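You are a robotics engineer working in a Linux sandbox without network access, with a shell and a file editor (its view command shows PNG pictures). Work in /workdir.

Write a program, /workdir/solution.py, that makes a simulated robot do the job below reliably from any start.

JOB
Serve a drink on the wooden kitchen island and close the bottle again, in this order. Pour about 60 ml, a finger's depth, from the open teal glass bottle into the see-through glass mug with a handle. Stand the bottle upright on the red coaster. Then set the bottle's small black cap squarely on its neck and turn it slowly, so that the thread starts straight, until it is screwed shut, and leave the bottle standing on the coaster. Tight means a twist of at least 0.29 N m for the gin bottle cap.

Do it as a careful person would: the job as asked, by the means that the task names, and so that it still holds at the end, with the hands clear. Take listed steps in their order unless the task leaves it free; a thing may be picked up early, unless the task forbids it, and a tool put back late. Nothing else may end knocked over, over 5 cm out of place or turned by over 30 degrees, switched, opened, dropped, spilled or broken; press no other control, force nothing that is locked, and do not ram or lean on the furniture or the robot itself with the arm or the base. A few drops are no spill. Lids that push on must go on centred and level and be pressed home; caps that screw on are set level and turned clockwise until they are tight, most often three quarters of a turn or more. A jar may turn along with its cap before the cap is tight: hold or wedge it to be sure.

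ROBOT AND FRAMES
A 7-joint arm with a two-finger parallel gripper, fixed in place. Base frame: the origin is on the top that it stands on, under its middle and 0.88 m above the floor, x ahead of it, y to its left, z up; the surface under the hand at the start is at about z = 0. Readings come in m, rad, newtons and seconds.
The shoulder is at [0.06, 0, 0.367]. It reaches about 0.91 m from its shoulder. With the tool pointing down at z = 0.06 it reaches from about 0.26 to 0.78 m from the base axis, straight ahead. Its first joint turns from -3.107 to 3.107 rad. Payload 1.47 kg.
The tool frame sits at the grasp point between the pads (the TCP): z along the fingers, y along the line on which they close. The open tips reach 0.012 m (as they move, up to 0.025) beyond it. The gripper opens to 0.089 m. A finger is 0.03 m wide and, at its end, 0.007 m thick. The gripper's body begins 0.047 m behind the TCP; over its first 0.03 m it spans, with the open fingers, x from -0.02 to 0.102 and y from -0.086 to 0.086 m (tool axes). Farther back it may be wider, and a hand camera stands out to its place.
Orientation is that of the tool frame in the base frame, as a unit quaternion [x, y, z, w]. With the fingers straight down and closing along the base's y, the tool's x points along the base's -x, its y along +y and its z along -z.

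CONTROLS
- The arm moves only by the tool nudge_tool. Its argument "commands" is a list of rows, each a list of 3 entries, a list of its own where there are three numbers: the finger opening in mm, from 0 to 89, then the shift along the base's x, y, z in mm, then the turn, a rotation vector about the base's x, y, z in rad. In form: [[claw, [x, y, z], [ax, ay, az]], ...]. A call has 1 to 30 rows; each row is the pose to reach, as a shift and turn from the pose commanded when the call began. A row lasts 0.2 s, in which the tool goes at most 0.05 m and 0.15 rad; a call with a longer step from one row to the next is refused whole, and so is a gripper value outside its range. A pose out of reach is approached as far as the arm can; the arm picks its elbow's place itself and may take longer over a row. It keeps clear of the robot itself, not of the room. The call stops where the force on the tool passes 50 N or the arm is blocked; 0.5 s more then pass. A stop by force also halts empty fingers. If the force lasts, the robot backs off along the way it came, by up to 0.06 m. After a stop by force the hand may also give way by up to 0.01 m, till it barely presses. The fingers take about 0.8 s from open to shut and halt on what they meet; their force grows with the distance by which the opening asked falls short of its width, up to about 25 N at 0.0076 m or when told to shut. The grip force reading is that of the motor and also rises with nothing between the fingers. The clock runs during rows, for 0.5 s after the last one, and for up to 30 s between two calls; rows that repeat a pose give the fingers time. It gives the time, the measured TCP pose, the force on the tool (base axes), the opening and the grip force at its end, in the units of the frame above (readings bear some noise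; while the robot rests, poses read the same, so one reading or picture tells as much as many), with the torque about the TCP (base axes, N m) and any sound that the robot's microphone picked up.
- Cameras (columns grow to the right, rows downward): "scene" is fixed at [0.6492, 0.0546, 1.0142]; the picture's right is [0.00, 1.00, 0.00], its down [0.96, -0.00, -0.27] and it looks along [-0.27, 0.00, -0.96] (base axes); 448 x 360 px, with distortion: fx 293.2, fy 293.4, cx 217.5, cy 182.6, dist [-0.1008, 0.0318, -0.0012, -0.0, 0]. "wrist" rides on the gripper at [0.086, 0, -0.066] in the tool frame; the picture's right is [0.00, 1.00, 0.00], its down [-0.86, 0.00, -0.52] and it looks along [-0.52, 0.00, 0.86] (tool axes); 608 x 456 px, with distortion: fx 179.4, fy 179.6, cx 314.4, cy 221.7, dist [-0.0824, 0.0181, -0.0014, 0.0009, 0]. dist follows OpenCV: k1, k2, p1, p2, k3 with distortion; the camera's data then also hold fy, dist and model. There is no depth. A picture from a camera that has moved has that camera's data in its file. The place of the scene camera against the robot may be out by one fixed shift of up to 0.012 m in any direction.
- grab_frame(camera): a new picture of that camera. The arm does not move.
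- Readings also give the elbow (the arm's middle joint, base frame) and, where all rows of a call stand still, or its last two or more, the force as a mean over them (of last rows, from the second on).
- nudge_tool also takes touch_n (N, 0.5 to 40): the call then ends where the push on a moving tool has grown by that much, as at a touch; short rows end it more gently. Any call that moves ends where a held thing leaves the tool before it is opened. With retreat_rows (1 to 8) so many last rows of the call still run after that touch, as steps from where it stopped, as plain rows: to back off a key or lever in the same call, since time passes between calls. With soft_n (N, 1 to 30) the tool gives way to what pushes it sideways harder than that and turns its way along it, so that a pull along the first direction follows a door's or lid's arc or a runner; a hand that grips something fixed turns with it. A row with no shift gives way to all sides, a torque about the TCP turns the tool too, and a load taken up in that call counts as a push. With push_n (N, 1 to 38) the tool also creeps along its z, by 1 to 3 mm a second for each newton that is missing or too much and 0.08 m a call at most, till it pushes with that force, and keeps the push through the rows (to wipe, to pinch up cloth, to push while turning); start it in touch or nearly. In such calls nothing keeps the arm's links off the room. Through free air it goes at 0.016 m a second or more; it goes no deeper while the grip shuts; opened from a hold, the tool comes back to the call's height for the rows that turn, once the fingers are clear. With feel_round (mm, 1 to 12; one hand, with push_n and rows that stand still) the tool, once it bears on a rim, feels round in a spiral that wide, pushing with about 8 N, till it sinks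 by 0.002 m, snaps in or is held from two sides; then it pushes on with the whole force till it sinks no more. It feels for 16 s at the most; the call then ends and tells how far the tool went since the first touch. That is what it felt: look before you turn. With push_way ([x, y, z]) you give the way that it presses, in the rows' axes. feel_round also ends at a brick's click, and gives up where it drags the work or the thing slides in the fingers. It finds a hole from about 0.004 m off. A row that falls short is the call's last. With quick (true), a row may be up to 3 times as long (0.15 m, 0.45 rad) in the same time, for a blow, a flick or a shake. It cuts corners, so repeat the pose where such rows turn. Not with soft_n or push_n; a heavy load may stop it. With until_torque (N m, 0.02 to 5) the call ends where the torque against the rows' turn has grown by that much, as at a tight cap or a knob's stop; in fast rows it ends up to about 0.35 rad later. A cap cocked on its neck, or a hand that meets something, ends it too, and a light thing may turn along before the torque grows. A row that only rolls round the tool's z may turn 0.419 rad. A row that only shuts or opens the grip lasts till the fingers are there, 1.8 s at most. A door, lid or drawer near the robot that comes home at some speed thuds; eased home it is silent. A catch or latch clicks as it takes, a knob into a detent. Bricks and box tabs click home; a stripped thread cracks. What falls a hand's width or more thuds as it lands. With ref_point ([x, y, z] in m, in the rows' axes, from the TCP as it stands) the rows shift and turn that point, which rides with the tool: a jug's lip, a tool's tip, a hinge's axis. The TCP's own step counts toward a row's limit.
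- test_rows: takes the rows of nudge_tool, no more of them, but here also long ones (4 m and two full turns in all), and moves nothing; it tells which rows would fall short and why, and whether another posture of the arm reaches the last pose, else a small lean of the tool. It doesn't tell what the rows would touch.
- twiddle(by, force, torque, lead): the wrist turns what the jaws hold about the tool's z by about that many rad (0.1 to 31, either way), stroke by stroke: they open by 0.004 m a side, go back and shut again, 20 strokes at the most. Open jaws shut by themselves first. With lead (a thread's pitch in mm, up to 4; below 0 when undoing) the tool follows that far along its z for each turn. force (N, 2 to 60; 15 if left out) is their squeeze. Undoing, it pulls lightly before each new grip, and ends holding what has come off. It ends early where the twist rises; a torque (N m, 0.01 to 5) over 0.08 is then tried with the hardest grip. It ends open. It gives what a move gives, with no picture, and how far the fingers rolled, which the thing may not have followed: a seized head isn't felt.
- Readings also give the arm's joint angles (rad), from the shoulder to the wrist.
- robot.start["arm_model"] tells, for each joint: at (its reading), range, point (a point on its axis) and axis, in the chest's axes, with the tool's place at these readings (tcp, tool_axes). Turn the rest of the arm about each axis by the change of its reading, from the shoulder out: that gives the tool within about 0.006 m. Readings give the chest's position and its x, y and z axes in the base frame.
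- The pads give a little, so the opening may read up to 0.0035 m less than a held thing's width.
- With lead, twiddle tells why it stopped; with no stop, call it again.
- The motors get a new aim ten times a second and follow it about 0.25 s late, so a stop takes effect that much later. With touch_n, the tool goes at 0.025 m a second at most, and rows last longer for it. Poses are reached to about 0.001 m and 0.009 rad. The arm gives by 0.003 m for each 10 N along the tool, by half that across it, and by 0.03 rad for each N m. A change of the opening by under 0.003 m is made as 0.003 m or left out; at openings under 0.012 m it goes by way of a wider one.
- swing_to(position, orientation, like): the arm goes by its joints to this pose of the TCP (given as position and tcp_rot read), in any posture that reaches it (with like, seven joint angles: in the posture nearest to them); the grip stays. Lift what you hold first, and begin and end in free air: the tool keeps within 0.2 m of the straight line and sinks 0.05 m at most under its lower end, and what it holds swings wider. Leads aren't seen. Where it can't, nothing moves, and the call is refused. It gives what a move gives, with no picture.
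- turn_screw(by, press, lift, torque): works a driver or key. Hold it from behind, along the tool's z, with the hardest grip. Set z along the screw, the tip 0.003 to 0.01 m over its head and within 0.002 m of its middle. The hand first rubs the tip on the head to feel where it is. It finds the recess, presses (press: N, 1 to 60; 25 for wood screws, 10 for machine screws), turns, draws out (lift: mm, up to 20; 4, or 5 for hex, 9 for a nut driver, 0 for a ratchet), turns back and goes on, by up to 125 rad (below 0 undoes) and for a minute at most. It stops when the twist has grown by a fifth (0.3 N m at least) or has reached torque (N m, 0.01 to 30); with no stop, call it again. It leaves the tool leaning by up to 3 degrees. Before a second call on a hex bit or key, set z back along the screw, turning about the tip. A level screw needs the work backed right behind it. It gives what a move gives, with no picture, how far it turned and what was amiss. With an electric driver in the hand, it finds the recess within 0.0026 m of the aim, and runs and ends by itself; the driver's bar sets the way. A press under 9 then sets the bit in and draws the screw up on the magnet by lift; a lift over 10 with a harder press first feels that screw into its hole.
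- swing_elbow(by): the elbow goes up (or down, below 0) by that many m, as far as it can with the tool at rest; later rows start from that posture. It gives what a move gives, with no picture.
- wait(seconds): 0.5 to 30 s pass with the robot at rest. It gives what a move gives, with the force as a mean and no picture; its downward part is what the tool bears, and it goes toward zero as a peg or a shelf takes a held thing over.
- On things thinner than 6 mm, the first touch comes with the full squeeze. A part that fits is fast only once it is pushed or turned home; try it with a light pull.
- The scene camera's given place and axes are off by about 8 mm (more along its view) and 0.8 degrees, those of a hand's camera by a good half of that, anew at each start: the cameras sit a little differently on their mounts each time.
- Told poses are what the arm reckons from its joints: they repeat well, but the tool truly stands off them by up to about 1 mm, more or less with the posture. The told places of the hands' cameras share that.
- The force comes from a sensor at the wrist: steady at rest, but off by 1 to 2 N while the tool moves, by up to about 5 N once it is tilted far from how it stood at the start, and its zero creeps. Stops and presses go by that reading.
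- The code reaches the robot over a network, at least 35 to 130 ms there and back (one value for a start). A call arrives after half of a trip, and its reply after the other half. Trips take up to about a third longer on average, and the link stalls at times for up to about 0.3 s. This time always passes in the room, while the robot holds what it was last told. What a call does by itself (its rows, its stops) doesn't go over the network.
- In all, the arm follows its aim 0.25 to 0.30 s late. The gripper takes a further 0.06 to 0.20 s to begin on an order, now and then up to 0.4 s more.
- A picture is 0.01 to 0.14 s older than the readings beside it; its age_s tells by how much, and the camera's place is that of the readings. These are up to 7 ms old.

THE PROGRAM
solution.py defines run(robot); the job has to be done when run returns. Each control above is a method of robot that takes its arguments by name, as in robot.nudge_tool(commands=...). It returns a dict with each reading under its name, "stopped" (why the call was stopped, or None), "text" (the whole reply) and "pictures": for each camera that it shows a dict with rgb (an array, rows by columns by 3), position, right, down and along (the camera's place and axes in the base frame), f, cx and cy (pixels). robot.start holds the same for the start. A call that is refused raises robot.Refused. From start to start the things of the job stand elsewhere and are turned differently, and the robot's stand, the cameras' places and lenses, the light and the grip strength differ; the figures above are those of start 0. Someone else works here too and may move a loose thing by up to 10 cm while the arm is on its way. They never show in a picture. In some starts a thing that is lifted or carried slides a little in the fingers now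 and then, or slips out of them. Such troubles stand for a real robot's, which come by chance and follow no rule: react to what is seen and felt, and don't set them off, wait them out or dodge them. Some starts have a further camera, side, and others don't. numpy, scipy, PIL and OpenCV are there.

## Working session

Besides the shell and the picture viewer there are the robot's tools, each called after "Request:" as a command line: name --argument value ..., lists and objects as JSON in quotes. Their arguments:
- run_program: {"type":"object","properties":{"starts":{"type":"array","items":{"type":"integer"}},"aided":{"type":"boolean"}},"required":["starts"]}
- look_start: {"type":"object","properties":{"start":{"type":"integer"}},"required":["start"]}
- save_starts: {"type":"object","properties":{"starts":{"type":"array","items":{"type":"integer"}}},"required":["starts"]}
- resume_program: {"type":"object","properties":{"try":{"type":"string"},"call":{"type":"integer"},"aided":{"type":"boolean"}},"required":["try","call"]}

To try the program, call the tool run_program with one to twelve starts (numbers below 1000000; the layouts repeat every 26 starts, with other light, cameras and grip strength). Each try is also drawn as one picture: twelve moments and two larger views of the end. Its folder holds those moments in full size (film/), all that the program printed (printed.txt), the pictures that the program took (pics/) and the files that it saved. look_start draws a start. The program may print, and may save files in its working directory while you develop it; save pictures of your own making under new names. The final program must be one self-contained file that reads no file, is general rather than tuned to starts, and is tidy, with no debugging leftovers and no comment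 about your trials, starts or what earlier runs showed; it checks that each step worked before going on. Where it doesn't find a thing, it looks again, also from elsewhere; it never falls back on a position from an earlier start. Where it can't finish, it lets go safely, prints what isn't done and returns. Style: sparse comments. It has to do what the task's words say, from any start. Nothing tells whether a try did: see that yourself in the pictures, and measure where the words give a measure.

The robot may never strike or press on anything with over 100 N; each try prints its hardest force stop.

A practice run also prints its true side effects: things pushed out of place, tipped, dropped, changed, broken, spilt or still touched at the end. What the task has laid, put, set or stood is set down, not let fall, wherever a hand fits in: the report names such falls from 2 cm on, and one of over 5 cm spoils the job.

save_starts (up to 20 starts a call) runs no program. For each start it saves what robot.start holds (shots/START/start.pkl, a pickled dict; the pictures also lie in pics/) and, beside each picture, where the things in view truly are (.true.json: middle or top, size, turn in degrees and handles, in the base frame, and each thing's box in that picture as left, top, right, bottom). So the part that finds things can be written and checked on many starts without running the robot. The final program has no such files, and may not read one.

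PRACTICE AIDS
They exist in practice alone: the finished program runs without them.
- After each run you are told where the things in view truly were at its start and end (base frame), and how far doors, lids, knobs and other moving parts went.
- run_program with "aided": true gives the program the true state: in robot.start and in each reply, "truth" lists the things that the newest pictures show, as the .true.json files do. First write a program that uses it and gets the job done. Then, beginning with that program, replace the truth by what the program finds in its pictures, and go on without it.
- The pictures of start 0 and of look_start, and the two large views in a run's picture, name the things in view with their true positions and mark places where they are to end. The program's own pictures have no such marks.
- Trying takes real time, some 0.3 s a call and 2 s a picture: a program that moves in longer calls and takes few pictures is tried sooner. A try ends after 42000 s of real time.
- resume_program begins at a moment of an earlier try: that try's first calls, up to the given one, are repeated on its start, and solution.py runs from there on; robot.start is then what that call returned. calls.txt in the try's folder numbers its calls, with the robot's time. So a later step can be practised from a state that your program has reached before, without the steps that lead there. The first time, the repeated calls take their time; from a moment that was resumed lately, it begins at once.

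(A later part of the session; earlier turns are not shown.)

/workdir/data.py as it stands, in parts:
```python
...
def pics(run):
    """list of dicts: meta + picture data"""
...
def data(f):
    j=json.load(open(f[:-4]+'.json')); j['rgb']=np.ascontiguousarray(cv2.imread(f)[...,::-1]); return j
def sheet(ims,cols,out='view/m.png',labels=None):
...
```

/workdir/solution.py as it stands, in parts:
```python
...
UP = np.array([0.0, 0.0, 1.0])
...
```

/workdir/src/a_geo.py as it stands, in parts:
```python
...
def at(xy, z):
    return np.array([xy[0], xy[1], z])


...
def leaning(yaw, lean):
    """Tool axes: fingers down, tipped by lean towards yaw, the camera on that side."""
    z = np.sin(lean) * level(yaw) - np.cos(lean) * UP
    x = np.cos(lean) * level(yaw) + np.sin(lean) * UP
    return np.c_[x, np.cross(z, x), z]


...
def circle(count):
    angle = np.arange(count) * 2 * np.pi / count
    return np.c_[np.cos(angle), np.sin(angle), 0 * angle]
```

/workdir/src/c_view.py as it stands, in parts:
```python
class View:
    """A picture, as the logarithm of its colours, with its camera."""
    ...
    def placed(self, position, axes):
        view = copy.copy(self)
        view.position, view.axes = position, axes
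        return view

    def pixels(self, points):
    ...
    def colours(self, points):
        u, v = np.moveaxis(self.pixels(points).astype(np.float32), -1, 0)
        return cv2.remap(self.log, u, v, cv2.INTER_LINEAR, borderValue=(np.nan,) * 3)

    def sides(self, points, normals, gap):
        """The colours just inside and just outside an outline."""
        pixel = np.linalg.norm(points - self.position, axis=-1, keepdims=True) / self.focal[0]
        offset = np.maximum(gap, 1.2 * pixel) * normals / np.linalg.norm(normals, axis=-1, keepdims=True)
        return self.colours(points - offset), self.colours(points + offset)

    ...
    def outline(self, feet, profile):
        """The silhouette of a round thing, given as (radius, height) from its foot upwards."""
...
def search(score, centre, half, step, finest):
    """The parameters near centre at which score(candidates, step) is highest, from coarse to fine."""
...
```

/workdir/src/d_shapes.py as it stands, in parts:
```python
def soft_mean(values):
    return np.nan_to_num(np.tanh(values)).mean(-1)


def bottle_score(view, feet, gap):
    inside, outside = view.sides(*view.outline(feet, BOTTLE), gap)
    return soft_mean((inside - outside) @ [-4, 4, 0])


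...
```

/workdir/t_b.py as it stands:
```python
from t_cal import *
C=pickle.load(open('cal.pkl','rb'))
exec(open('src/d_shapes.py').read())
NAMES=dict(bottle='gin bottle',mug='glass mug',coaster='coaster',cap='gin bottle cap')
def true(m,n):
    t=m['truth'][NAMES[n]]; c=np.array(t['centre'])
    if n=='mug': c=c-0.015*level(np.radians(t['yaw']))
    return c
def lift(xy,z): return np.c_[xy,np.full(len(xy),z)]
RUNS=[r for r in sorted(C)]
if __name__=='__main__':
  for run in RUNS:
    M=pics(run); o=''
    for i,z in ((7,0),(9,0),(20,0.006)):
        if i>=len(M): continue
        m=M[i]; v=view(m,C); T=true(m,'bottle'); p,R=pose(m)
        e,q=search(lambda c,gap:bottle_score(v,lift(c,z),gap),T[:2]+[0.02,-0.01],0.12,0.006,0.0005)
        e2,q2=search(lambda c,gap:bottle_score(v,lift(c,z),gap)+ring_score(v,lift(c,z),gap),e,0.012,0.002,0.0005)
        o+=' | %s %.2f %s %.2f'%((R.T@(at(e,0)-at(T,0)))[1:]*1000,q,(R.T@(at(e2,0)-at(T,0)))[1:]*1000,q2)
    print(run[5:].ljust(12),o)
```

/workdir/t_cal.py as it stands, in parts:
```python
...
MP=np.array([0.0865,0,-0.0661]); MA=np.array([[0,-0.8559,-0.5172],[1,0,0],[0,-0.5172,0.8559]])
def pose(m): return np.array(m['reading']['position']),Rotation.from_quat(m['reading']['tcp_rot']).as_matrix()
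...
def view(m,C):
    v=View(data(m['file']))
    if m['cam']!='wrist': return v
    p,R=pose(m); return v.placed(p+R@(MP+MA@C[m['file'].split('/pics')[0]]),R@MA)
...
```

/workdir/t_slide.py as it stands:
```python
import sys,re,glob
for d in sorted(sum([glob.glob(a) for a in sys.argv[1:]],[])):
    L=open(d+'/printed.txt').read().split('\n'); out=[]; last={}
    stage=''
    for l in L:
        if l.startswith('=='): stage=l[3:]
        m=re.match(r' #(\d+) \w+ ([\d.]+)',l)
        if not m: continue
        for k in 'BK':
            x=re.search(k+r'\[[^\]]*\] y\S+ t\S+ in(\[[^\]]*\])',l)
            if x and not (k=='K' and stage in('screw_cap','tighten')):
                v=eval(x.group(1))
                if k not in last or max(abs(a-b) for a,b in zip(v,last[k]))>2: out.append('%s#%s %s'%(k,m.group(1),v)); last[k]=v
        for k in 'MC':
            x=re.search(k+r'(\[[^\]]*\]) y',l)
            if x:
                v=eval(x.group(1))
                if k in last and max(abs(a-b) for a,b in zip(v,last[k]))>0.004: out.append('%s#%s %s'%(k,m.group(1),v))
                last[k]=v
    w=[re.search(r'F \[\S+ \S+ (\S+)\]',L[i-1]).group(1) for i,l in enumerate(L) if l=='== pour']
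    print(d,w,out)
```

```bash
cd /workdir && cat > t_z.py <<'EOF'
from t_b import *
def rect(v,m,foot,axis=UP,r=(-0.055,0.055),z=(-0.01,0.26),px=0.00025):
    """picture on the plane through the axis facing the camera"""
    s=np.cross(axis,v.position-foot); s/=np.linalg.norm(s)
    a,b=np.meshgrid(np.arange(*r,px),np.arange(z[1],z[0],-px))
    P=foot+a[...,None]*s+b[...,None]*axis
    uv=v.pixels(P).astype(np.float32)
    im=cv2.remap(data(m['file'])['rgb'],uv[...,0],uv[...,1],cv2.INTER_CUBIC)
    for zz in np.arange(0,0.26,0.01):
        y=int((z[1]-zz)/px); cv2.line(im,(0,y),(12 if round(zz*100)%5 else 30,y),(255,0,255),1)
    for rr in (-0.042,-0.0145,0,0.0145,0.042):
        x=int((rr-r[0])/px); im[::6,x]=(255,0,255)
    return im
if __name__=='__main__':
  T=[]
  for run,i in (('runs/018_start7',9),('runs/018_start19',9),('runs/018_start7',11),('runs/018_start19',11)):
    m=pics(run)[i]; v=view(m,C); c=true(m,'bottle')
    T.append(rect(v,m,c-0.1215*UP))
  sheet(T,4)
EOF
python3 t_z.py
```

```text
(no output)
```

View /workdir/view/m.png

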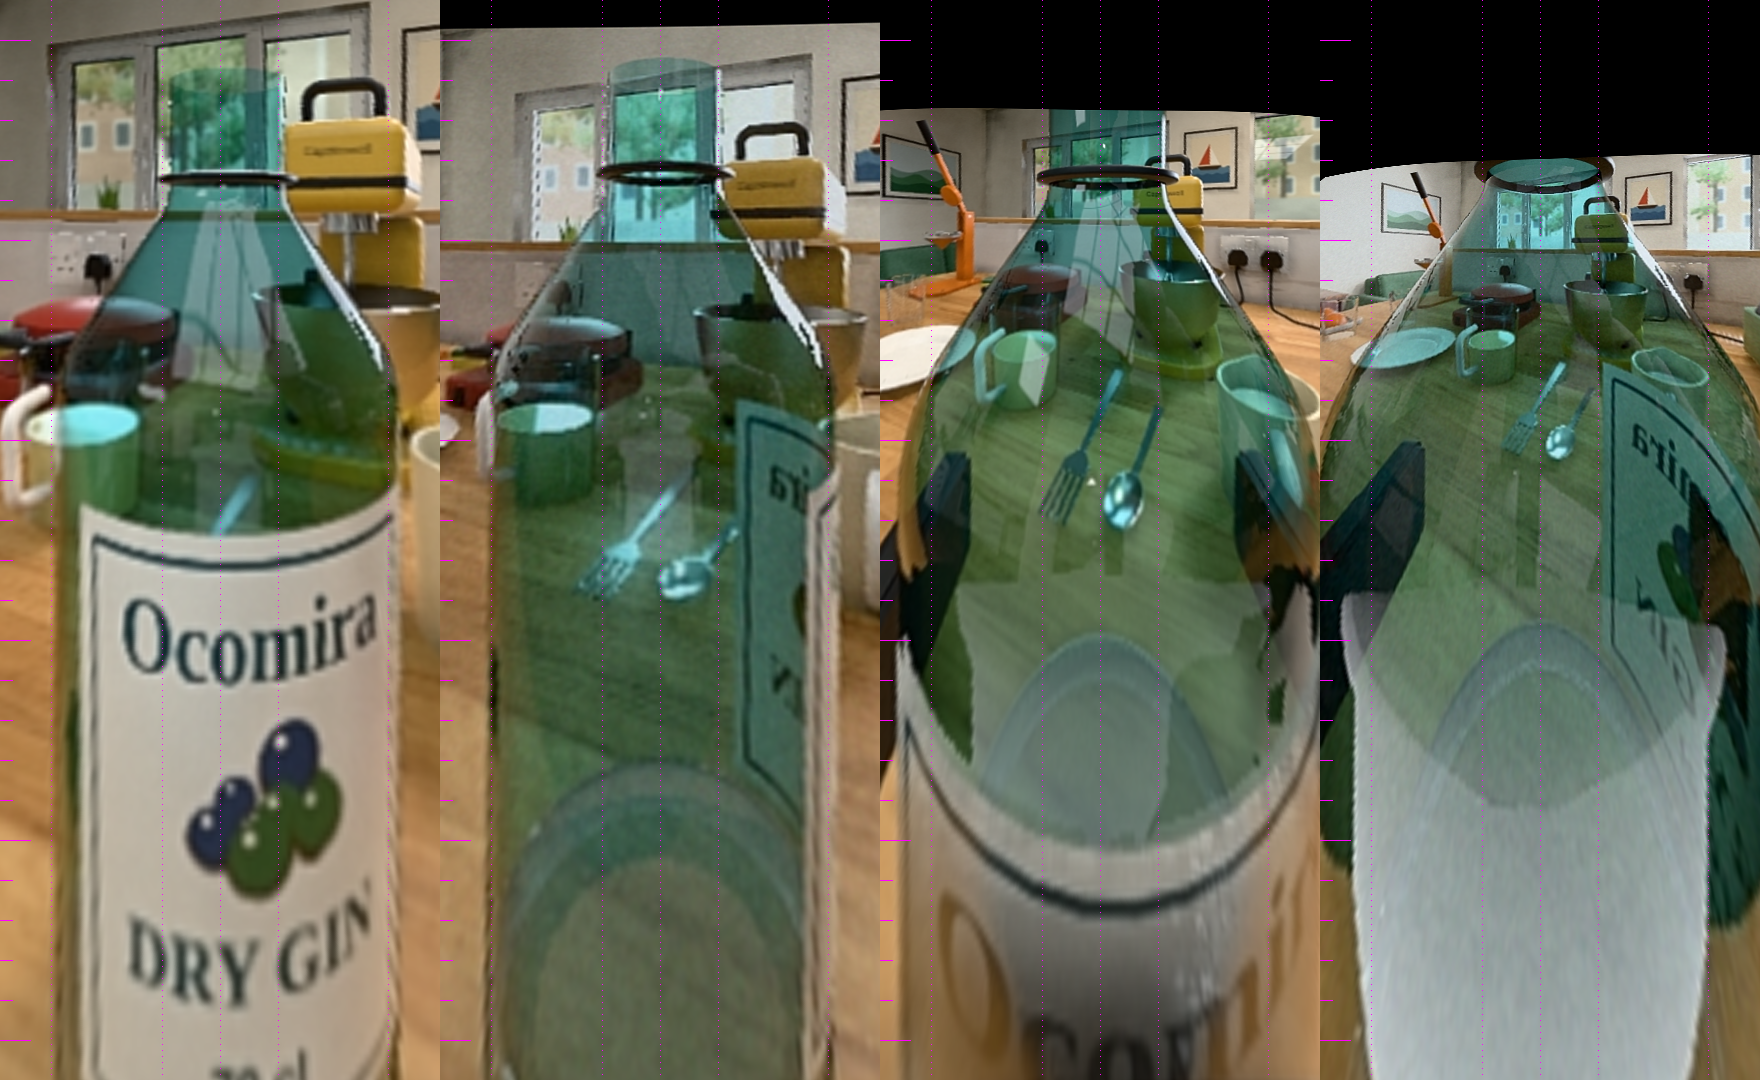

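```bash
cd /workdir && python3 t_slide.py 'runs/01[78]*'; python3 - <<'EOF'
from t_b import *
for run in RUNS:
    M=pics(run); o=''
    for i in (11,12,15,19):
        if i>=len(M): continue
        m=M[i]; p,R=pose(m); t=m['truth']['gin bottle']
        o+=' | %s t%s %s'%(R.T@(np.array(t['centre'])-p)*1000,t['tilt'],np.diff(t['foot_top_z']))
    print(run[5:].ljust(12),o)
I=[('runs/018_start4',i) for i in (11,12,15,19)]+[('runs/018_start11',i) for i in (12,19)]+[(r,19) for r in ('runs/018_start19','runs/018_start2','runs/018_start8')]
sheet([data(pics(r)[i]['file'])['rgb'] for r,i in I],3,labels=I)
EOF
```

```text
runs/017_start1 ['-6.7'] ['B#23 [4, 0, 0]', 'B#36 [-1, 0, 0]', 'K#59 [-3, 1, 16]']
runs/017_start14 ['-8.3'] ['B#23 [4, 1, 0]', 'K#59 [-4, -1, 15]']
runs/018_start11 ['-7.7'] ['B#26 [4, 0, 0]', 'B#33 [-1, 0, -1]', 'B#37 [-6, -1, -1]', 'B#42 [-17, 0, 0]', 'B#45 [-19, 0, 12]', 'K#65 [-2, 0, 15]']
runs/018_start12 ['-6.4'] ['B#24 [4, -1, 0]', 'B#25 [-10, 0, -1]']
runs/018_start15 ['-6.9'] ['B#23 [4, 0, -1]', 'K#61 [0, 0, 14]']
runs/018_start19 ['-6.7'] ['B#23 [3, 0, -1]', 'B#39 [-2, 0, 0]', 'K#58 [-3, 1, 15]']
runs/018_start2 ['-6.6'] ['B#24 [4, 0, 1]', 'K#59 [-2, 0, 15]']
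runs/018_start20 [] []
runs/018_start23 ['-6.9'] ['B#23 [4, 0, -1]', 'B#26 [0, 0, -1]', 'B#35 [-3, 0, -1]', 'K#60 [-2, 0, 16]']
runs/018_start4 ['-7.1'] ['B#24 [4, 0, 0]', 'B#36 [1, 0, 1]', 'B#40 [-9, 0, 1]', 'B#43 [-12, 0, 11]']
runs/018_start5 ['-7.1'] ['B#26 [4, -1, 0]', 'K#63 [-4, -2, 15]']
runs/018_start7 ['-5.2'] ['B#24 [3, -2, 1]', 'K#60 [-3, 1, 16]']
runs/018_start8 ['-7.1'] ['B#26 [3, 0, 0]', 'K#61 [-3, 1, 16]']
runs/018_start9 ['-6.8'] ['B#26 [3, 0, 0]', 'K#65 [-3, 0, 15]']
017_start1    | [4.2  0.08 0.29] t0 [0.24] | [ 4.48 -0.    0.59] t51 [0.23] | [ 4.05 -0.15 -0.13] t52 [0.23] | [-1.3   0.27  0.44] t1 [0.25]
017_start14   | [ 4.4   0.55 -0.49] t0 [0.24] | [ 3.42 -0.05 -1.13] t51 [0.22] | [ 4.06  0.59 -0.76] t51 [0.22] | [ 4.7  -0.09 -1.36] t0 [0.24]
018_start11   | [3.3  0.48 0.64] t0 [0.24] | [ 4.15 -0.26 -0.01] t51 [0.24] | [-1.15  0.15 -0.7 ] t51 [0.24] | [-5.91  0.25 -1.32] t2 [0.25]
018_start12   | [-9.6  -0.28 -1.37] t0 [0.24]
018_start15   | [ 3.7  -0.05 -0.89] t0 [0.24] | [ 3.91 -0.2  -0.95] t51 [0.23] | [ 3.94 -0.29 -0.46] t52 [0.23] | [ 3.8  -1.1  -0.92] t1 [0.24]
018_start19   | [ 3.5  -0.45 -0.37] t0 [0.24] | [ 3.41  0.08 -0.46] t51 [0.22] | [ 3.15 -0.45 -0.91] t52 [0.22] | [ 1.5   0.26 -0.43] t0 [0.24]
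018_start2    | [ 3.   -0.05  1.2 ] t0 [0.24] | [ 3.95 -0.24  0.74] t51 [0.22] | [3.35 0.28 0.77] t52 [0.22] | [3.   0.39 0.53] t0 [0.24]
018_start20  
018_start23   | [ 4.   -0.08 -0.58] t0 [0.24] | [-0.18 -0.5  -0.15] t51 [0.24] | [-1.99 -0.47 -0.82] t51 [0.24] | [-4.2  -0.03  0.6 ] t1 [0.24]
018_start4    | [ 4.   -0.11  0.34] t0 [0.24] | [3.1  0.45 0.36] t51 [0.23] | [2.8  0.23 0.4 ] t52 [0.23] | [-0.3  -0.54 -0.17] t2 [0.25]
018_start5    | [ 3.8  -0.85  0.01] t0 [0.24] | [3.27 0.57 1.79] t51 [0.23] | [4.04 0.88 2.11] t51 [0.23] | [ 4.1 -0.1  0.5] t1 [0.24]
018_start7    | [ 2.9  -1.17  0.61] t0 [0.24] | [1.98 0.2  0.19] t52 [0.22] | [ 1.92  0.26 -0.36] t52 [0.22] | [ 2.79 -1.11 -0.3 ] t0 [0.24]
018_start8    | [ 3.1   0.17 -0.09] t0 [0.24] | [ 4.02 -0.15 -0.51] t51 [0.24] | [ 3.07 -0.25  0.03] t52 [0.24] | [ 3.1   0.69 -0.2 ] t0 [0.24]
018_start9    | [ 3.3   0.07 -0.12] t0 [0.24] | [ 2.72  0.   -0.66] t51 [0.23] | [2.75 0.39 0.13] t52 [0.23] | [ 3.1   0.02 -0.55] t1 [0.24]
```

View /workdir/view/m.png

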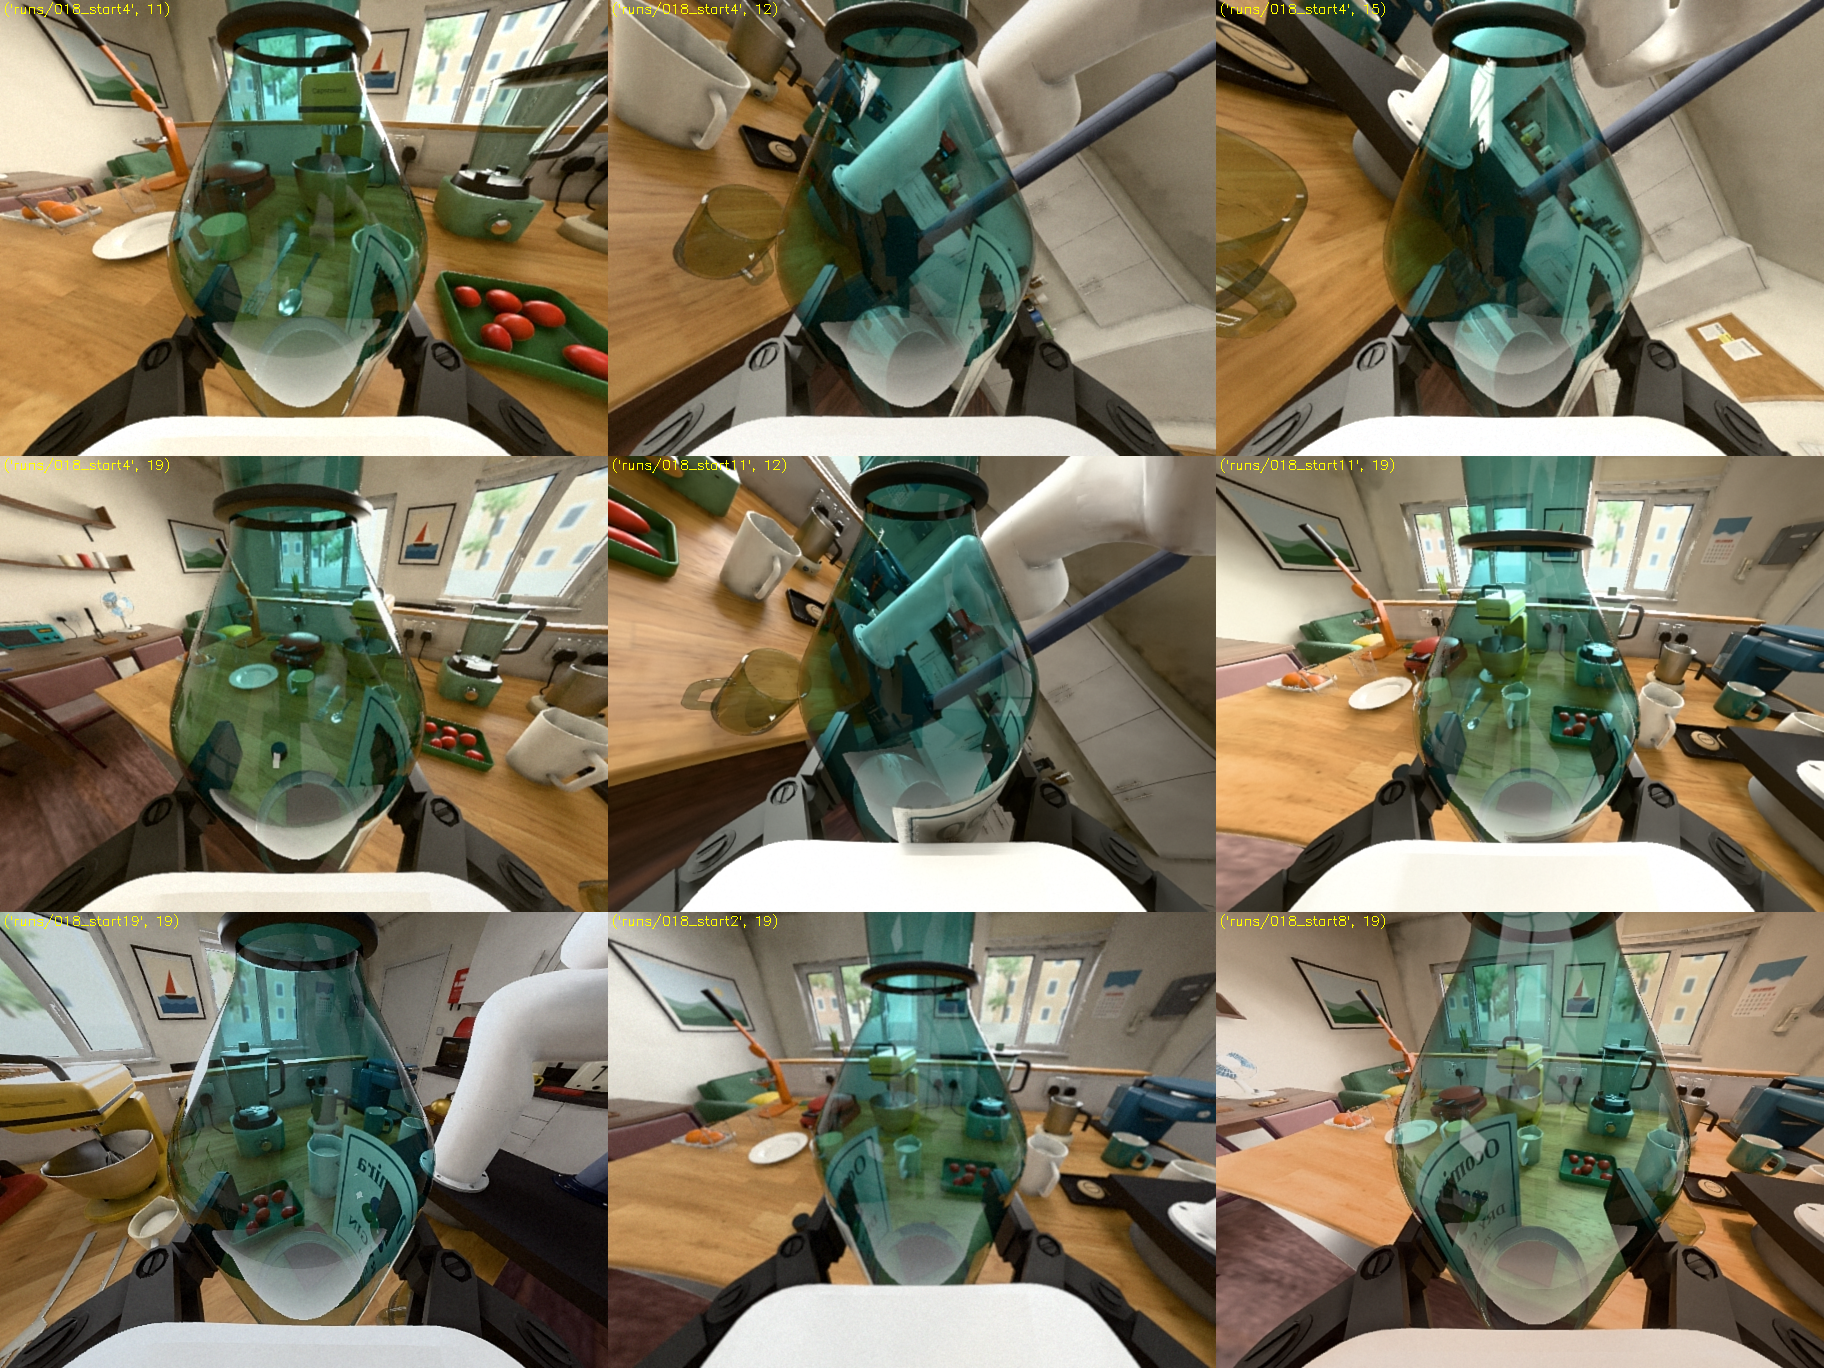

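```bash
cd /workdir && cat > t_prof.py <<'EOF'
from t_b import *
from scipy.optimize import minimize
S=[]
for run in RUNS:
    M=pics(run)
    if len(M)<12: continue
    for i in (7,9,11):
        m=M[i]; v=view(m,C); c=true(m,'bottle')-0.1215*UP; p,R=pose(m)
        if i==11: c=p+R@(R.T@(c-p)*[1,0,1])
        S.append((i,v,c+np.outer(np.arange(-3,3.1,0.5)/1000,R[:,1])))
def prof(x): return [(x[0]/1e3,x[1]/1e3),(x[0]/1e3,x[2]/1e3),(x[3]/1e3,x[4]/1e3),(x[5]/1e3,x[6]/1e3)]
def f(x,which):
    t=0
    for i,v,c in S:
        if i not in which: continue
        a,b=v.sides(*v.outline(c,prof(x)),0.0008); t+=soft_mean((a-b)@[-4,4,0]).max()
    return -t
for which in ((7,9),(11,),(7,9,11)):
    x=np.array([41,2,162,38.5,171,14.5,210.]); best=f(x,which)
    for st in (2,1,0.5,0.25):
      for _ in range(3):
        for k in range(7):
            for s in (-st,st):
                y=x.copy(); y[k]+=s*(1 if k in(0,3,5) else 2); q=f(y,which)
                if q<best: x,best=y,q
    print(which,x,best/len(which)/13)
# ring radial profile in held pictures
def ringfit(v,c,r,z):
    P=c[:,None]+r*circle(48)+z*UP
    return np.nanmean(v.colours(P)[...,1],-1)
for i,v,c in S:
    if i!=11: continue
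    best=min((np.nanmin(ringfit(v,c,r,z)),r,z) for r in np.arange(0.013,0.019,0.0003) for z in np.arange(0.211,0.221,0.0005))
    print(np.array(best)*[1,1e3,1e3],end=' ')
EOF
python3 t_prof.py 2>&1 | grep -v Warn
```

```text
  return np.nanmean(v.colours(P)[...,1],-1)
  best=min((np.nanmin(ringfit(v,c,r,z)),r,z) for r in np.arange(0.013,0.019,0.0003) for z in np.arange(0.211,0.221,0.0005))
(7, 9) [ 39.5   5.5 166.   39.5 166.5  14.  209.5] -0.5641316155356063
(11,) [ 39.    20.   163.    37.75 174.5   13.5  213.  ] -0.4366073355817112
(7, 9, 11) [ 39.25   5.   169.    39.5  170.5   14.5  209.  ] -0.4965775843212769
[  4.23  18.1  218.  ] [  3.65  13.9  218.  ] [  3.56  13.9  218.5 ] [  3.9  13.  216.5] [  3.91  13.   217.5 ] [  3.57  13.6  216.5 ] [  3.84  13.9  218.  ] [  4.09  13.9  217.  ] [  3.55  13.6  216.  ] [  3.81  13.3  217.  ] [  3.55  13.   215.5 ] [  3.77  14.5  218.  ] [  3.91  13.6  216.5 ] 
```

```bash
cd /workdir && sed -i 's/^BOTTLE = .*/BOTTLE = [(0.0394, 0.005), (0.0394, 0.168), (0.0143, 0.2095)]/' src/a_geo.py && cat > t_h.py <<'EOF'
from t_b import *
def ring_score(view, feet, gap):
    points, normals = view.rim(feet, 0.0155, 0.2165, np.arange(32)[None] * np.pi / 16)
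    ring = view.colours(points)
    inside, outside = view.sides(points, normals, gap + 0.002)
    return soft_mean(2*np.minimum(inside - ring, outside - ring)[..., 1])
def held(v,w):
    best=(-9,)
    for tilt in np.radians([-6,-3,0,3,6]):
        A=leaning(0,np.pi/2+tilt); vv=v.placed(A@v.position,A@v.axes)
        sc=lambda c,gap:bottle_score(vv,c,gap)+w*ring_score(vv,c,gap)
        c,q=search(sc,[0,0,-0.135],[0.008,0.002,0.027],0.002,0.0008)
        best=max(best,(q,np.degrees(tilt),A.T@(c+0.1215*UP),ring_score(vv,c[None],0.0008)[0]),key=lambda a:a[0])
    return best
if __name__=='__main__':
  for run in RUNS:
    M=pics(run); o=''
    for i,z in ((7,0),(9,0),(20,0.006)):
        if i>=len(M): continue
        m=M[i]; v=view(m,C); T=true(m,'bottle'); p,R=pose(m)
        e,q=search(lambda c,gap:bottle_score(v,lift(c,z),gap),T[:2]+[0.02,-0.01],0.12,0.006,0.0005)
        o+=' | %s %.2f'%((R.T@(at(e,0)-at(T,0)))[1:]*1000,q)
    print(run[5:].ljust(12),o)
  for w in (0,1):
   for run in RUNS:
    M=pics(run); o=''; t0=time.time()
    for i in (11,12,15,19):
        if i>=len(M): continue
        m=M[i]; p,R=pose(m); t=m['truth']['gin bottle']
        v=View(data(m['file'])).placed(MP+MA@C[run],MA)
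        q,tilt,c,r=held(v,w)
        o+=' | %s t%d(%d) %.2f %.2f'%(np.round((c-R.T@(np.array(t['centre'])-p))*1000),round(tilt),t['tilt'],q,r)
    print(run[5:].ljust(12),o,'%.1f'%(time.time()-t0))
EOF
python3 t_h.py
```

```text
017_start1    | [0.06 0.85] 0.49 | [ 0.53 -4.75] 0.39 | [ 1.07 -0.6 ] 0.53
017_start14   | [-2.06  2.16] 0.59 | [-0.89  1.82] 0.37 | [-1.11  2.27] 0.60
018_start11   | [0.46 0.45] 0.57 | [-0.12  0.13] 0.48 | [0.42 0.09] 0.55
018_start12   | [1.93 2.28] 0.64 | [1.64 1.31] 0.56
018_start15   | [-1.53  1.19] 0.62 | [-0.39  1.31] 0.52 | [-0.29  1.72] 0.63
018_start19   | [-0.73 -1.4 ] 0.53 | [ 0.64 -2.13] 0.45 | [2.61 0.6 ] 0.56
018_start2    | [-3.27  1.47] 0.61 | [-2.23 -1.28] 0.43 | [-2.    2.45] 0.64
018_start20  
018_start23   | [-2.16  1.47] 0.56 | [-2.12 -1.11] 0.44 | [-1.47  2.41] 0.60
018_start4    | [ 0.83 -0.66] 0.51 | [-0.25 -0.96] 0.43 | [ 0.28 -0.34] 0.55
018_start5    | [0.77 2.45] 0.52 | [0.42 1.55] 0.40 | [-0.07  2.85] 0.61
018_start7    | [1.19 0.82] 0.65 | [ 1.86 -0.09] 0.51 | [1.84 3.38] 0.70
018_start8    | [-2.52 -1.39] 0.50 | [-2.1  -1.82] 0.39 | [-1.36  0.44] 0.49
018_start9    | [-0.26  2.63] 0.51 | [0.45 0.14] 0.39 | [-1.01 -1.09] 0.58
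017_start1    | [ 4. -0. -1.] t3(0) 0.36 0.00 | [-9.  1.  3.] t-6(51) 0.32 -0.02 | [-2.  0.  4.] t-6(52) 0.33 0.00 | [ 3.  1. -2.] t0(1) 0.39 0.00 0.8
017_start14   | [8. 0. 5.] t-3(0) 0.45 -0.01 | [5. 1. 2.] t0(51) 0.45 -0.52 | [9. 0. 5.] t-3(51) 0.41 -0.02 | [ 9.  2. 10.] t-3(0) 0.43 -0.14 0.8
018_start11   | [ 5. -0. -1.] t3(0) 0.37 -0.31 | [4. 1. 1.] t0(51) 0.40 -0.47 | [4. 1. 0.] t0(51) 0.35 -0.67 | [2. 1. 0.] t-3(2) 0.37 0.01 0.8
018_start12   | [4. 0. 3.] t0(0) 0.47 -0.54 0.2
018_start15   | [6. 1. 8.] t-6(0) 0.37 -0.64 | [4. 1. 6.] t-6(51) 0.33 -0.31 | [5. 1. 7.] t-6(52) 0.36 -0.76 | [ 2.  1. -1.] t6(1) 0.38 -0.17 0.8
018_start19   | [7. 0. 7.] t-6(0) 0.45 0.00 | [7. 1. 7.] t-6(51) 0.42 0.00 | [7. 2. 9.] t-6(52) 0.38 0.00 | [9. 1. 9.] t-3(0) 0.41 -0.15 0.8
018_start2    | [6. 1. 0.] t3(0) 0.40 -0.54 | [-1.  0.  4.] t-6(51) 0.39 0.16 | [ 4.  1. -0.] t3(52) 0.36 -0.53 | [ 5. -0. -2.] t6(0) 0.41 -0.35 0.8
018_start20   0.0
018_start23   | [ 5.  1. -2.] t6(0) 0.37 0.27 | [17. -0. 14.] t6(51) 0.33 -0.20 | [4. 2. 0.] t3(51) 0.30 0.16 | [13.  0.  7.] t3(1) 0.40 -0.22 0.8
018_start4    | [ 3. -1.  8.] t-6(0) 0.39 -0.33 | [5. 1. 1.] t3(51) 0.39 -0.32 | [8. 0. 7.] t-6(52) 0.37 0.24 | [ 4.  1. -3.] t6(2) 0.37 0.27 0.8
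018_start5    | [ 5.  2. -0.] t6(0) 0.37 -0.32 | [7. 2. 6.] t6(51) 0.32 -0.60 | [5. 3. 8.] t6(51) 0.26 0.19 | [ 3.  1. -3.] t6(1) 0.41 -0.10 0.8
018_start7    | [3. 2. 3.] t3(0) 0.39 -0.52 | [4. 1. 6.] t-6(52) 0.33 -0.63 | [4. 1. 7.] t-6(52) 0.30 -0.69 | [5. 1. 2.] t6(0) 0.44 -0.33 0.8
018_start8    | [ 7. -1.  5.] t-6(0) 0.42 0.00 | [ 1.  0. -1.] t0(51) 0.33 0.16 | [ 1.  0. -2.] t0(52) 0.35 0.27 | [ 7. -2.  5.] t-6(0) 0.38 0.00 0.8
018_start9    | [ 4. -0.  8.] t-6(0) 0.37 -0.37 | [5. 0. 1.] t3(51) 0.40 -0.47 | [ 3.  1. -2.] t3(52) 0.39 0.29 | [ 3.  1. -2.] t3(1) 0.42 0.27 0.8
017_start1    | [ 4. -0. -1.] t3(0) 0.36 0.00 | [-8.  0.  2.] t-6(51) 0.30 -0.01 | [-2.  0.  4.] t-6(52) 0.33 0.00 | [ 6.  0. -4.] t6(1) 0.47 0.13 0.8
017_start14   | [ 3. -1. -0.] t3(0) 1.02 0.70 | [5. 1. 6.] t3(51) 1.02 0.76 | [ 4. -1.  6.] t3(51) 0.99 0.76 | [ 4.  0. 11.] t0(0) 1.03 0.91 0.8
018_start11   | [ 3.  1. -0.] t3(0) 0.90 0.69 | [2. 1. 5.] t0(51) 1.15 0.91 | [3. 2. 0.] t3(51) 0.88 0.65 | [2. 1. 6.] t-6(2) 0.99 0.86 0.8
018_start12   | [ 0.  0. -3.] t3(0) 1.09 0.78 0.2
018_start15   | [ 5.  2. 12.] t6(0) 0.78 0.66 | [ 4.  1. 12.] t6(51) 0.80 0.64 | [ 3.  2. 12.] t3(52) 0.66 0.54 | [ 4.  2. 12.] t6(1) 0.92 0.69 0.8
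018_start19   | [ 2.  0. -0.] t3(0) 0.93 0.57 | [ 2.  1. -0.] t3(51) 0.90 0.56 | [ 3.  1. -0.] t3(52) 0.83 0.48 | [ 1.  1. -1.] t3(0) 0.81 0.49 0.8
018_start2    | [4. 0. 7.] t3(0) 0.96 0.82 | [4. 0. 6.] t6(51) 0.91 0.72 | [ 4. -0.  8.] t3(52) 0.87 0.72 | [ 3. -0.  1.] t3(0) 0.97 0.71 0.8
018_start20   0.0
018_start23   | [ 3.  0. -1.] t3(0) 0.80 0.48 | [ 2.  0. -2.] t3(51) 0.82 0.59 | [1. 1. 4.] t0(51) 0.89 0.76 | [3. 0. 1.] t3(1) 1.01 0.85 0.8
018_start4    | [2. 0. 1.] t3(0) 0.99 0.71 | [ 2.  0. -0.] t3(51) 0.91 0.70 | [ 2.  1. -2.] t3(52) 0.99 0.69 | [3. 1. 5.] t0(2) 0.96 0.72 0.8
018_start5    | [ 4.  3. 10.] t6(0) 0.95 0.79 | [5. 1. 8.] t6(51) 0.98 0.80 | [3. 1. 8.] t3(51) 0.91 0.76 | [4. 2. 9.] t6(1) 0.98 0.79 0.8
018_start7    | [-1.  1.  3.] t-3(0) 0.81 0.48 | [-1. -0.  1.] t-3(52) 0.70 0.45 | [-1. -0.  1.] t-3(52) 0.63 0.47 | [-18.   5.  -5.] t6(0) 0.84 0.75 0.8
018_start8    | [ 1. -0. -2.] t0(0) 0.62 0.28 | [ 7.  1. -0.] t6(51) 0.51 0.20 | [ 1.  1. -2.] t0(52) 0.64 0.33 | [ 1. -1. -1.] t0(0) 0.62 0.26 0.8
018_start9    | [ 2. -0.  1.] t3(0) 1.00 0.67 | [ 2. -0. -0.] t3(51) 0.91 0.60 | [ 2.  1. -2.] t3(52) 0.97 0.60 | [ 3. -0. -3.] t6(1) 0.95 0.57 0.8
```

```bash
cd /workdir && cat > t_h2.py <<'EOF'
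from t_b import *
T=[]
for run,i in (('runs/018_start15',11),('runs/018_start9',11),('runs/018_start5',19),('runs/018_start2',19),('runs/018_start7',19),('runs/018_start11',11)):
    m=pics(run)[i]; p,R=pose(m); t=m['truth']['gin bottle']; d=data(m['file'])
    A=leaning(0,np.pi/2); v=View(d).placed(A@(MP+MA@C[run]),A@MA)
    c=A@(R.T@(np.array(t['centre'])-p)*[1,0,1])-0.1215*UP
    Z=3; im=cv2.resize(d['rgb'][:150,180:440],None,fx=Z,fy=Z,interpolation=cv2.INTER_CUBIC)
    for r,z,col in ((0.0138,0.215,(255,0,255)),(0.0172,0.215,(255,255,0)),(0.0172,0.2175,(255,0,0))):
        for q in (v.pixels(c+r*circle(60)+z*UP)-[180,0]+0.5)*Z: cv2.circle(im,(int(q[0]),int(q[1])),1,col,-1)
    for q in (v.pixels(v.outline(c[None],BOTTLE)[0][0])-[180,0]+0.5)*Z: cv2.circle(im,(int(q[0]),int(q[1])),2,(0,255,0),-1)
    print(run,C[run]*1000,d['f'],d['dist'])
    T.append(im)
sheet(T,2)
EOF
python3 t_h2.py
```

```text
runs/018_start15 [-2.   -3.2  -2.48] 179.4 [-0.0824, 0.0181, -0.0014, 0.0009, 0]
runs/018_start9 [ 1.81 -2.8  11.68] 179.4 [-0.0824, 0.0181, -0.0014, 0.0009, 0]
runs/018_start5 [-1.81  2.48 -3.52] 179.4 [-0.0824, 0.0181, -0.0014, 0.0009, 0]
runs/018_start2 [ 1.33 -1.87  1.55] 179.4 [-0.0824, 0.0181, -0.0014, 0.0009, 0]
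runs/018_start7 [-2.67 -2.8   2.19] 179.4 [-0.0824, 0.0181, -0.0014, 0.0009, 0]
runs/018_start11 [ 2.13 -0.58  6.88] 179.4 [-0.0824, 0.0181, -0.0014, 0.0009, 0]
```

View /workdir/view/m.png

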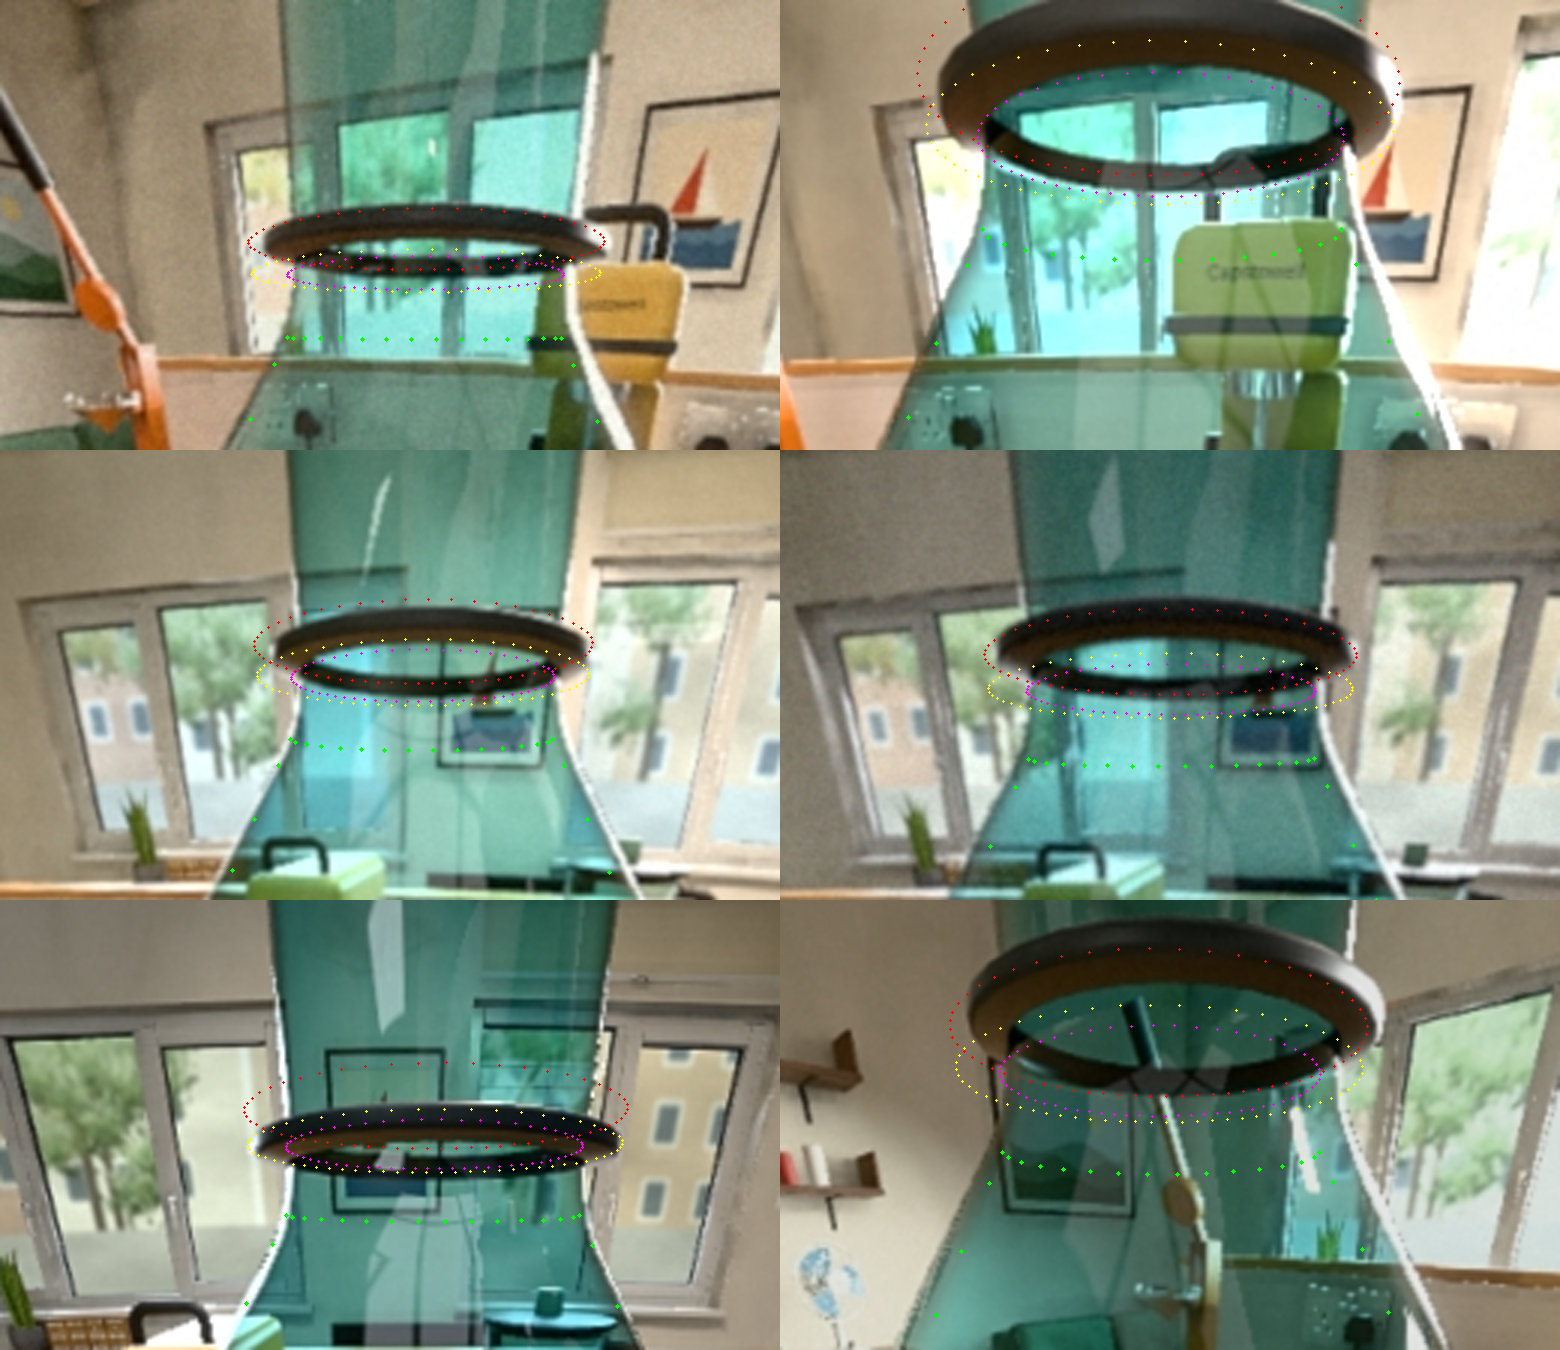

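```bash
cd /workdir && cat > t_h.py <<'EOF'
from t_b import *
def mk(R,a,Z):
  def ring_score(view, feet, gap):
    points, normals = view.rim(feet, R, Z, np.arange(32)[None] * np.pi / 16)
    ring = view.colours(points)
    inside, outside = view.sides(points, normals, gap + a)
    return (soft_mean(1.5*(inside - ring)[..., 1])+soft_mean(1.5*(outside - ring)[..., 1]))/2
  return ring_score
def mk2(R,a,Z):
  def ring_score(view, feet, gap):
    points, normals = view.rim(feet, R, Z, np.arange(32)[None] * np.pi / 16)
    near = view.sides(points, normals, max(a-gap,0)); far=view.sides(points, normals, gap + a)
    return sum(soft_mean(1.5*(f - n)[..., 1]) for n,f in zip(near,far))/2
  return ring_score
S=[]
for run in RUNS:
    M=pics(run)
    for i in (11,12,15,19):
        if i>=len(M): continue
        m=M[i]; p,R=pose(m); t=m['truth']['gin bottle']; A=leaning(0,np.pi/2)
        S.append((run,i,View(data(m['file'])).placed(A@(MP+MA@C[run]),A@MA),A@(R.T@(np.array(t['centre'])-p))-0.1215*UP))
if __name__=='__main__':
 for f,R,a,w in ((mk,0.0152,0.0012,1),(mk2,0.0152,0.0012,1),(mk2,0.0150,0.0012,2),(mk2,0.0148,0.001,2)):
  rs=f(R,a,0.2167); E=[]
  for run,i,v,T in S:
    c,q=search(lambda c,gap:w*bottle_score(v,c,gap)+rs(v,c,gap),[0,0,-0.135],[0.016,0.002,0.027],0.002,0.0004)
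    E.append(np.r_[(c-T)*1000,q,bottle_score(v,c[None],0.0004)[0]])
  E=np.array(E); print(R,a,w,np.median(E,0),E.std(0)); print(np.round(E[:,0]).astype(int)); print(np.round(E[:,2]).astype(int)); print(E[:,3:].min(0))
EOF
python3 t_h.py
```

```text
0.0152 0.0012 1 [ 1.66 -0.53  0.98  0.83  0.2 ] [2.86 0.91 1.15 0.19 0.05]
[ 1 12 -2 -2  0  1  3  6  2  5  2 -1  6  2  1  5  3  2  2  3  1  2  1  1  1  2  4  3 -2  2  2  2  6  6 10  6  2  2  3  3  4 -2 -1 -1 -2  3  2  1  1]
[ 5  4 -1  2  1  2  2  2  2  2  2  1  3  1  1  1  1  1  0  1  1  1  0  1  1  1  2  1  2  0  1  1  2  1  3  1  0 -1  0 -1 -1  1  0  1  1  1  1  1  0]
[0.24 0.06]
0.0152 0.0012 1 [ 1.75 -0.6   1.02  0.73  0.19] [2.32 0.69 1.13 0.16 0.06]
[ 1 11 -1 -2  1  2  3  5  0  0  2 -1  3  3  2  2  3  1  1  3  1  2  1  1  2  2  2  3  0  2  2  1  6  6  5  4  2  4  1  1  5 -1 -1 -2 -2  3  2  1  3]
[ 5  5  0  2  1  2  2  2  2  1  2  1  3  1  1  1  1  0  0  1  1  1  0  1  1  1  1  1  2  0  1  1  2  1  2  1  0 -1  0 -1 -1  1  0  1  1  1  1  1  1]
[0.24 0.08]
0.015 0.0012 2 [ 1.31 -0.63  0.94  0.94  0.22] [2.23 0.96 1.5  0.17 0.05]
[ 1 11 -1 -2  1  2  2  3 -1  0  2 -1  3  4  1  5  3  0  1  1 -1  2  1  1  1  2  0  1 -1  2  1  1  0  5  2  4  2  4  2  2  1 -1 -1 -2 -1  2  2  0 -1]
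[ 5  9  0  2  1  2  2  1  1  1  2  1  3  1  1  1  1  0  0  0  0  1  0  1  1  1  1  1  2  0  1  1  1  1  1  1  0 -1 -1 -1 -1  1  0  1  1  0  1  1  0]
[0.41 0.13]
0.0148 0.001 2 [ 1.18 -0.54  0.89  0.95  0.21] [2.22 0.94 1.5  0.17 0.05]
[ 1 11 -1 -2  0  1  2  2 -1  0  1 -2  3  3  1  5  3  0  1  2 -1  2  0  0  1  2  1  1 -2  2  0  1  0  5  3  2  2  2  0  1  1 -1 -1 -2 -2  2  2  0 -1]
[ 5  9  0  1  1  2  2  1  1  1  2  1  3  1  1  1  1  0  0  1  0  1  0  1  1  1  1  1  2  0  0  1  1  1  2  1  0 -1 -1 -1 -1  1  0  1  1  0  1  1  0]
[0.42 0.13]
```

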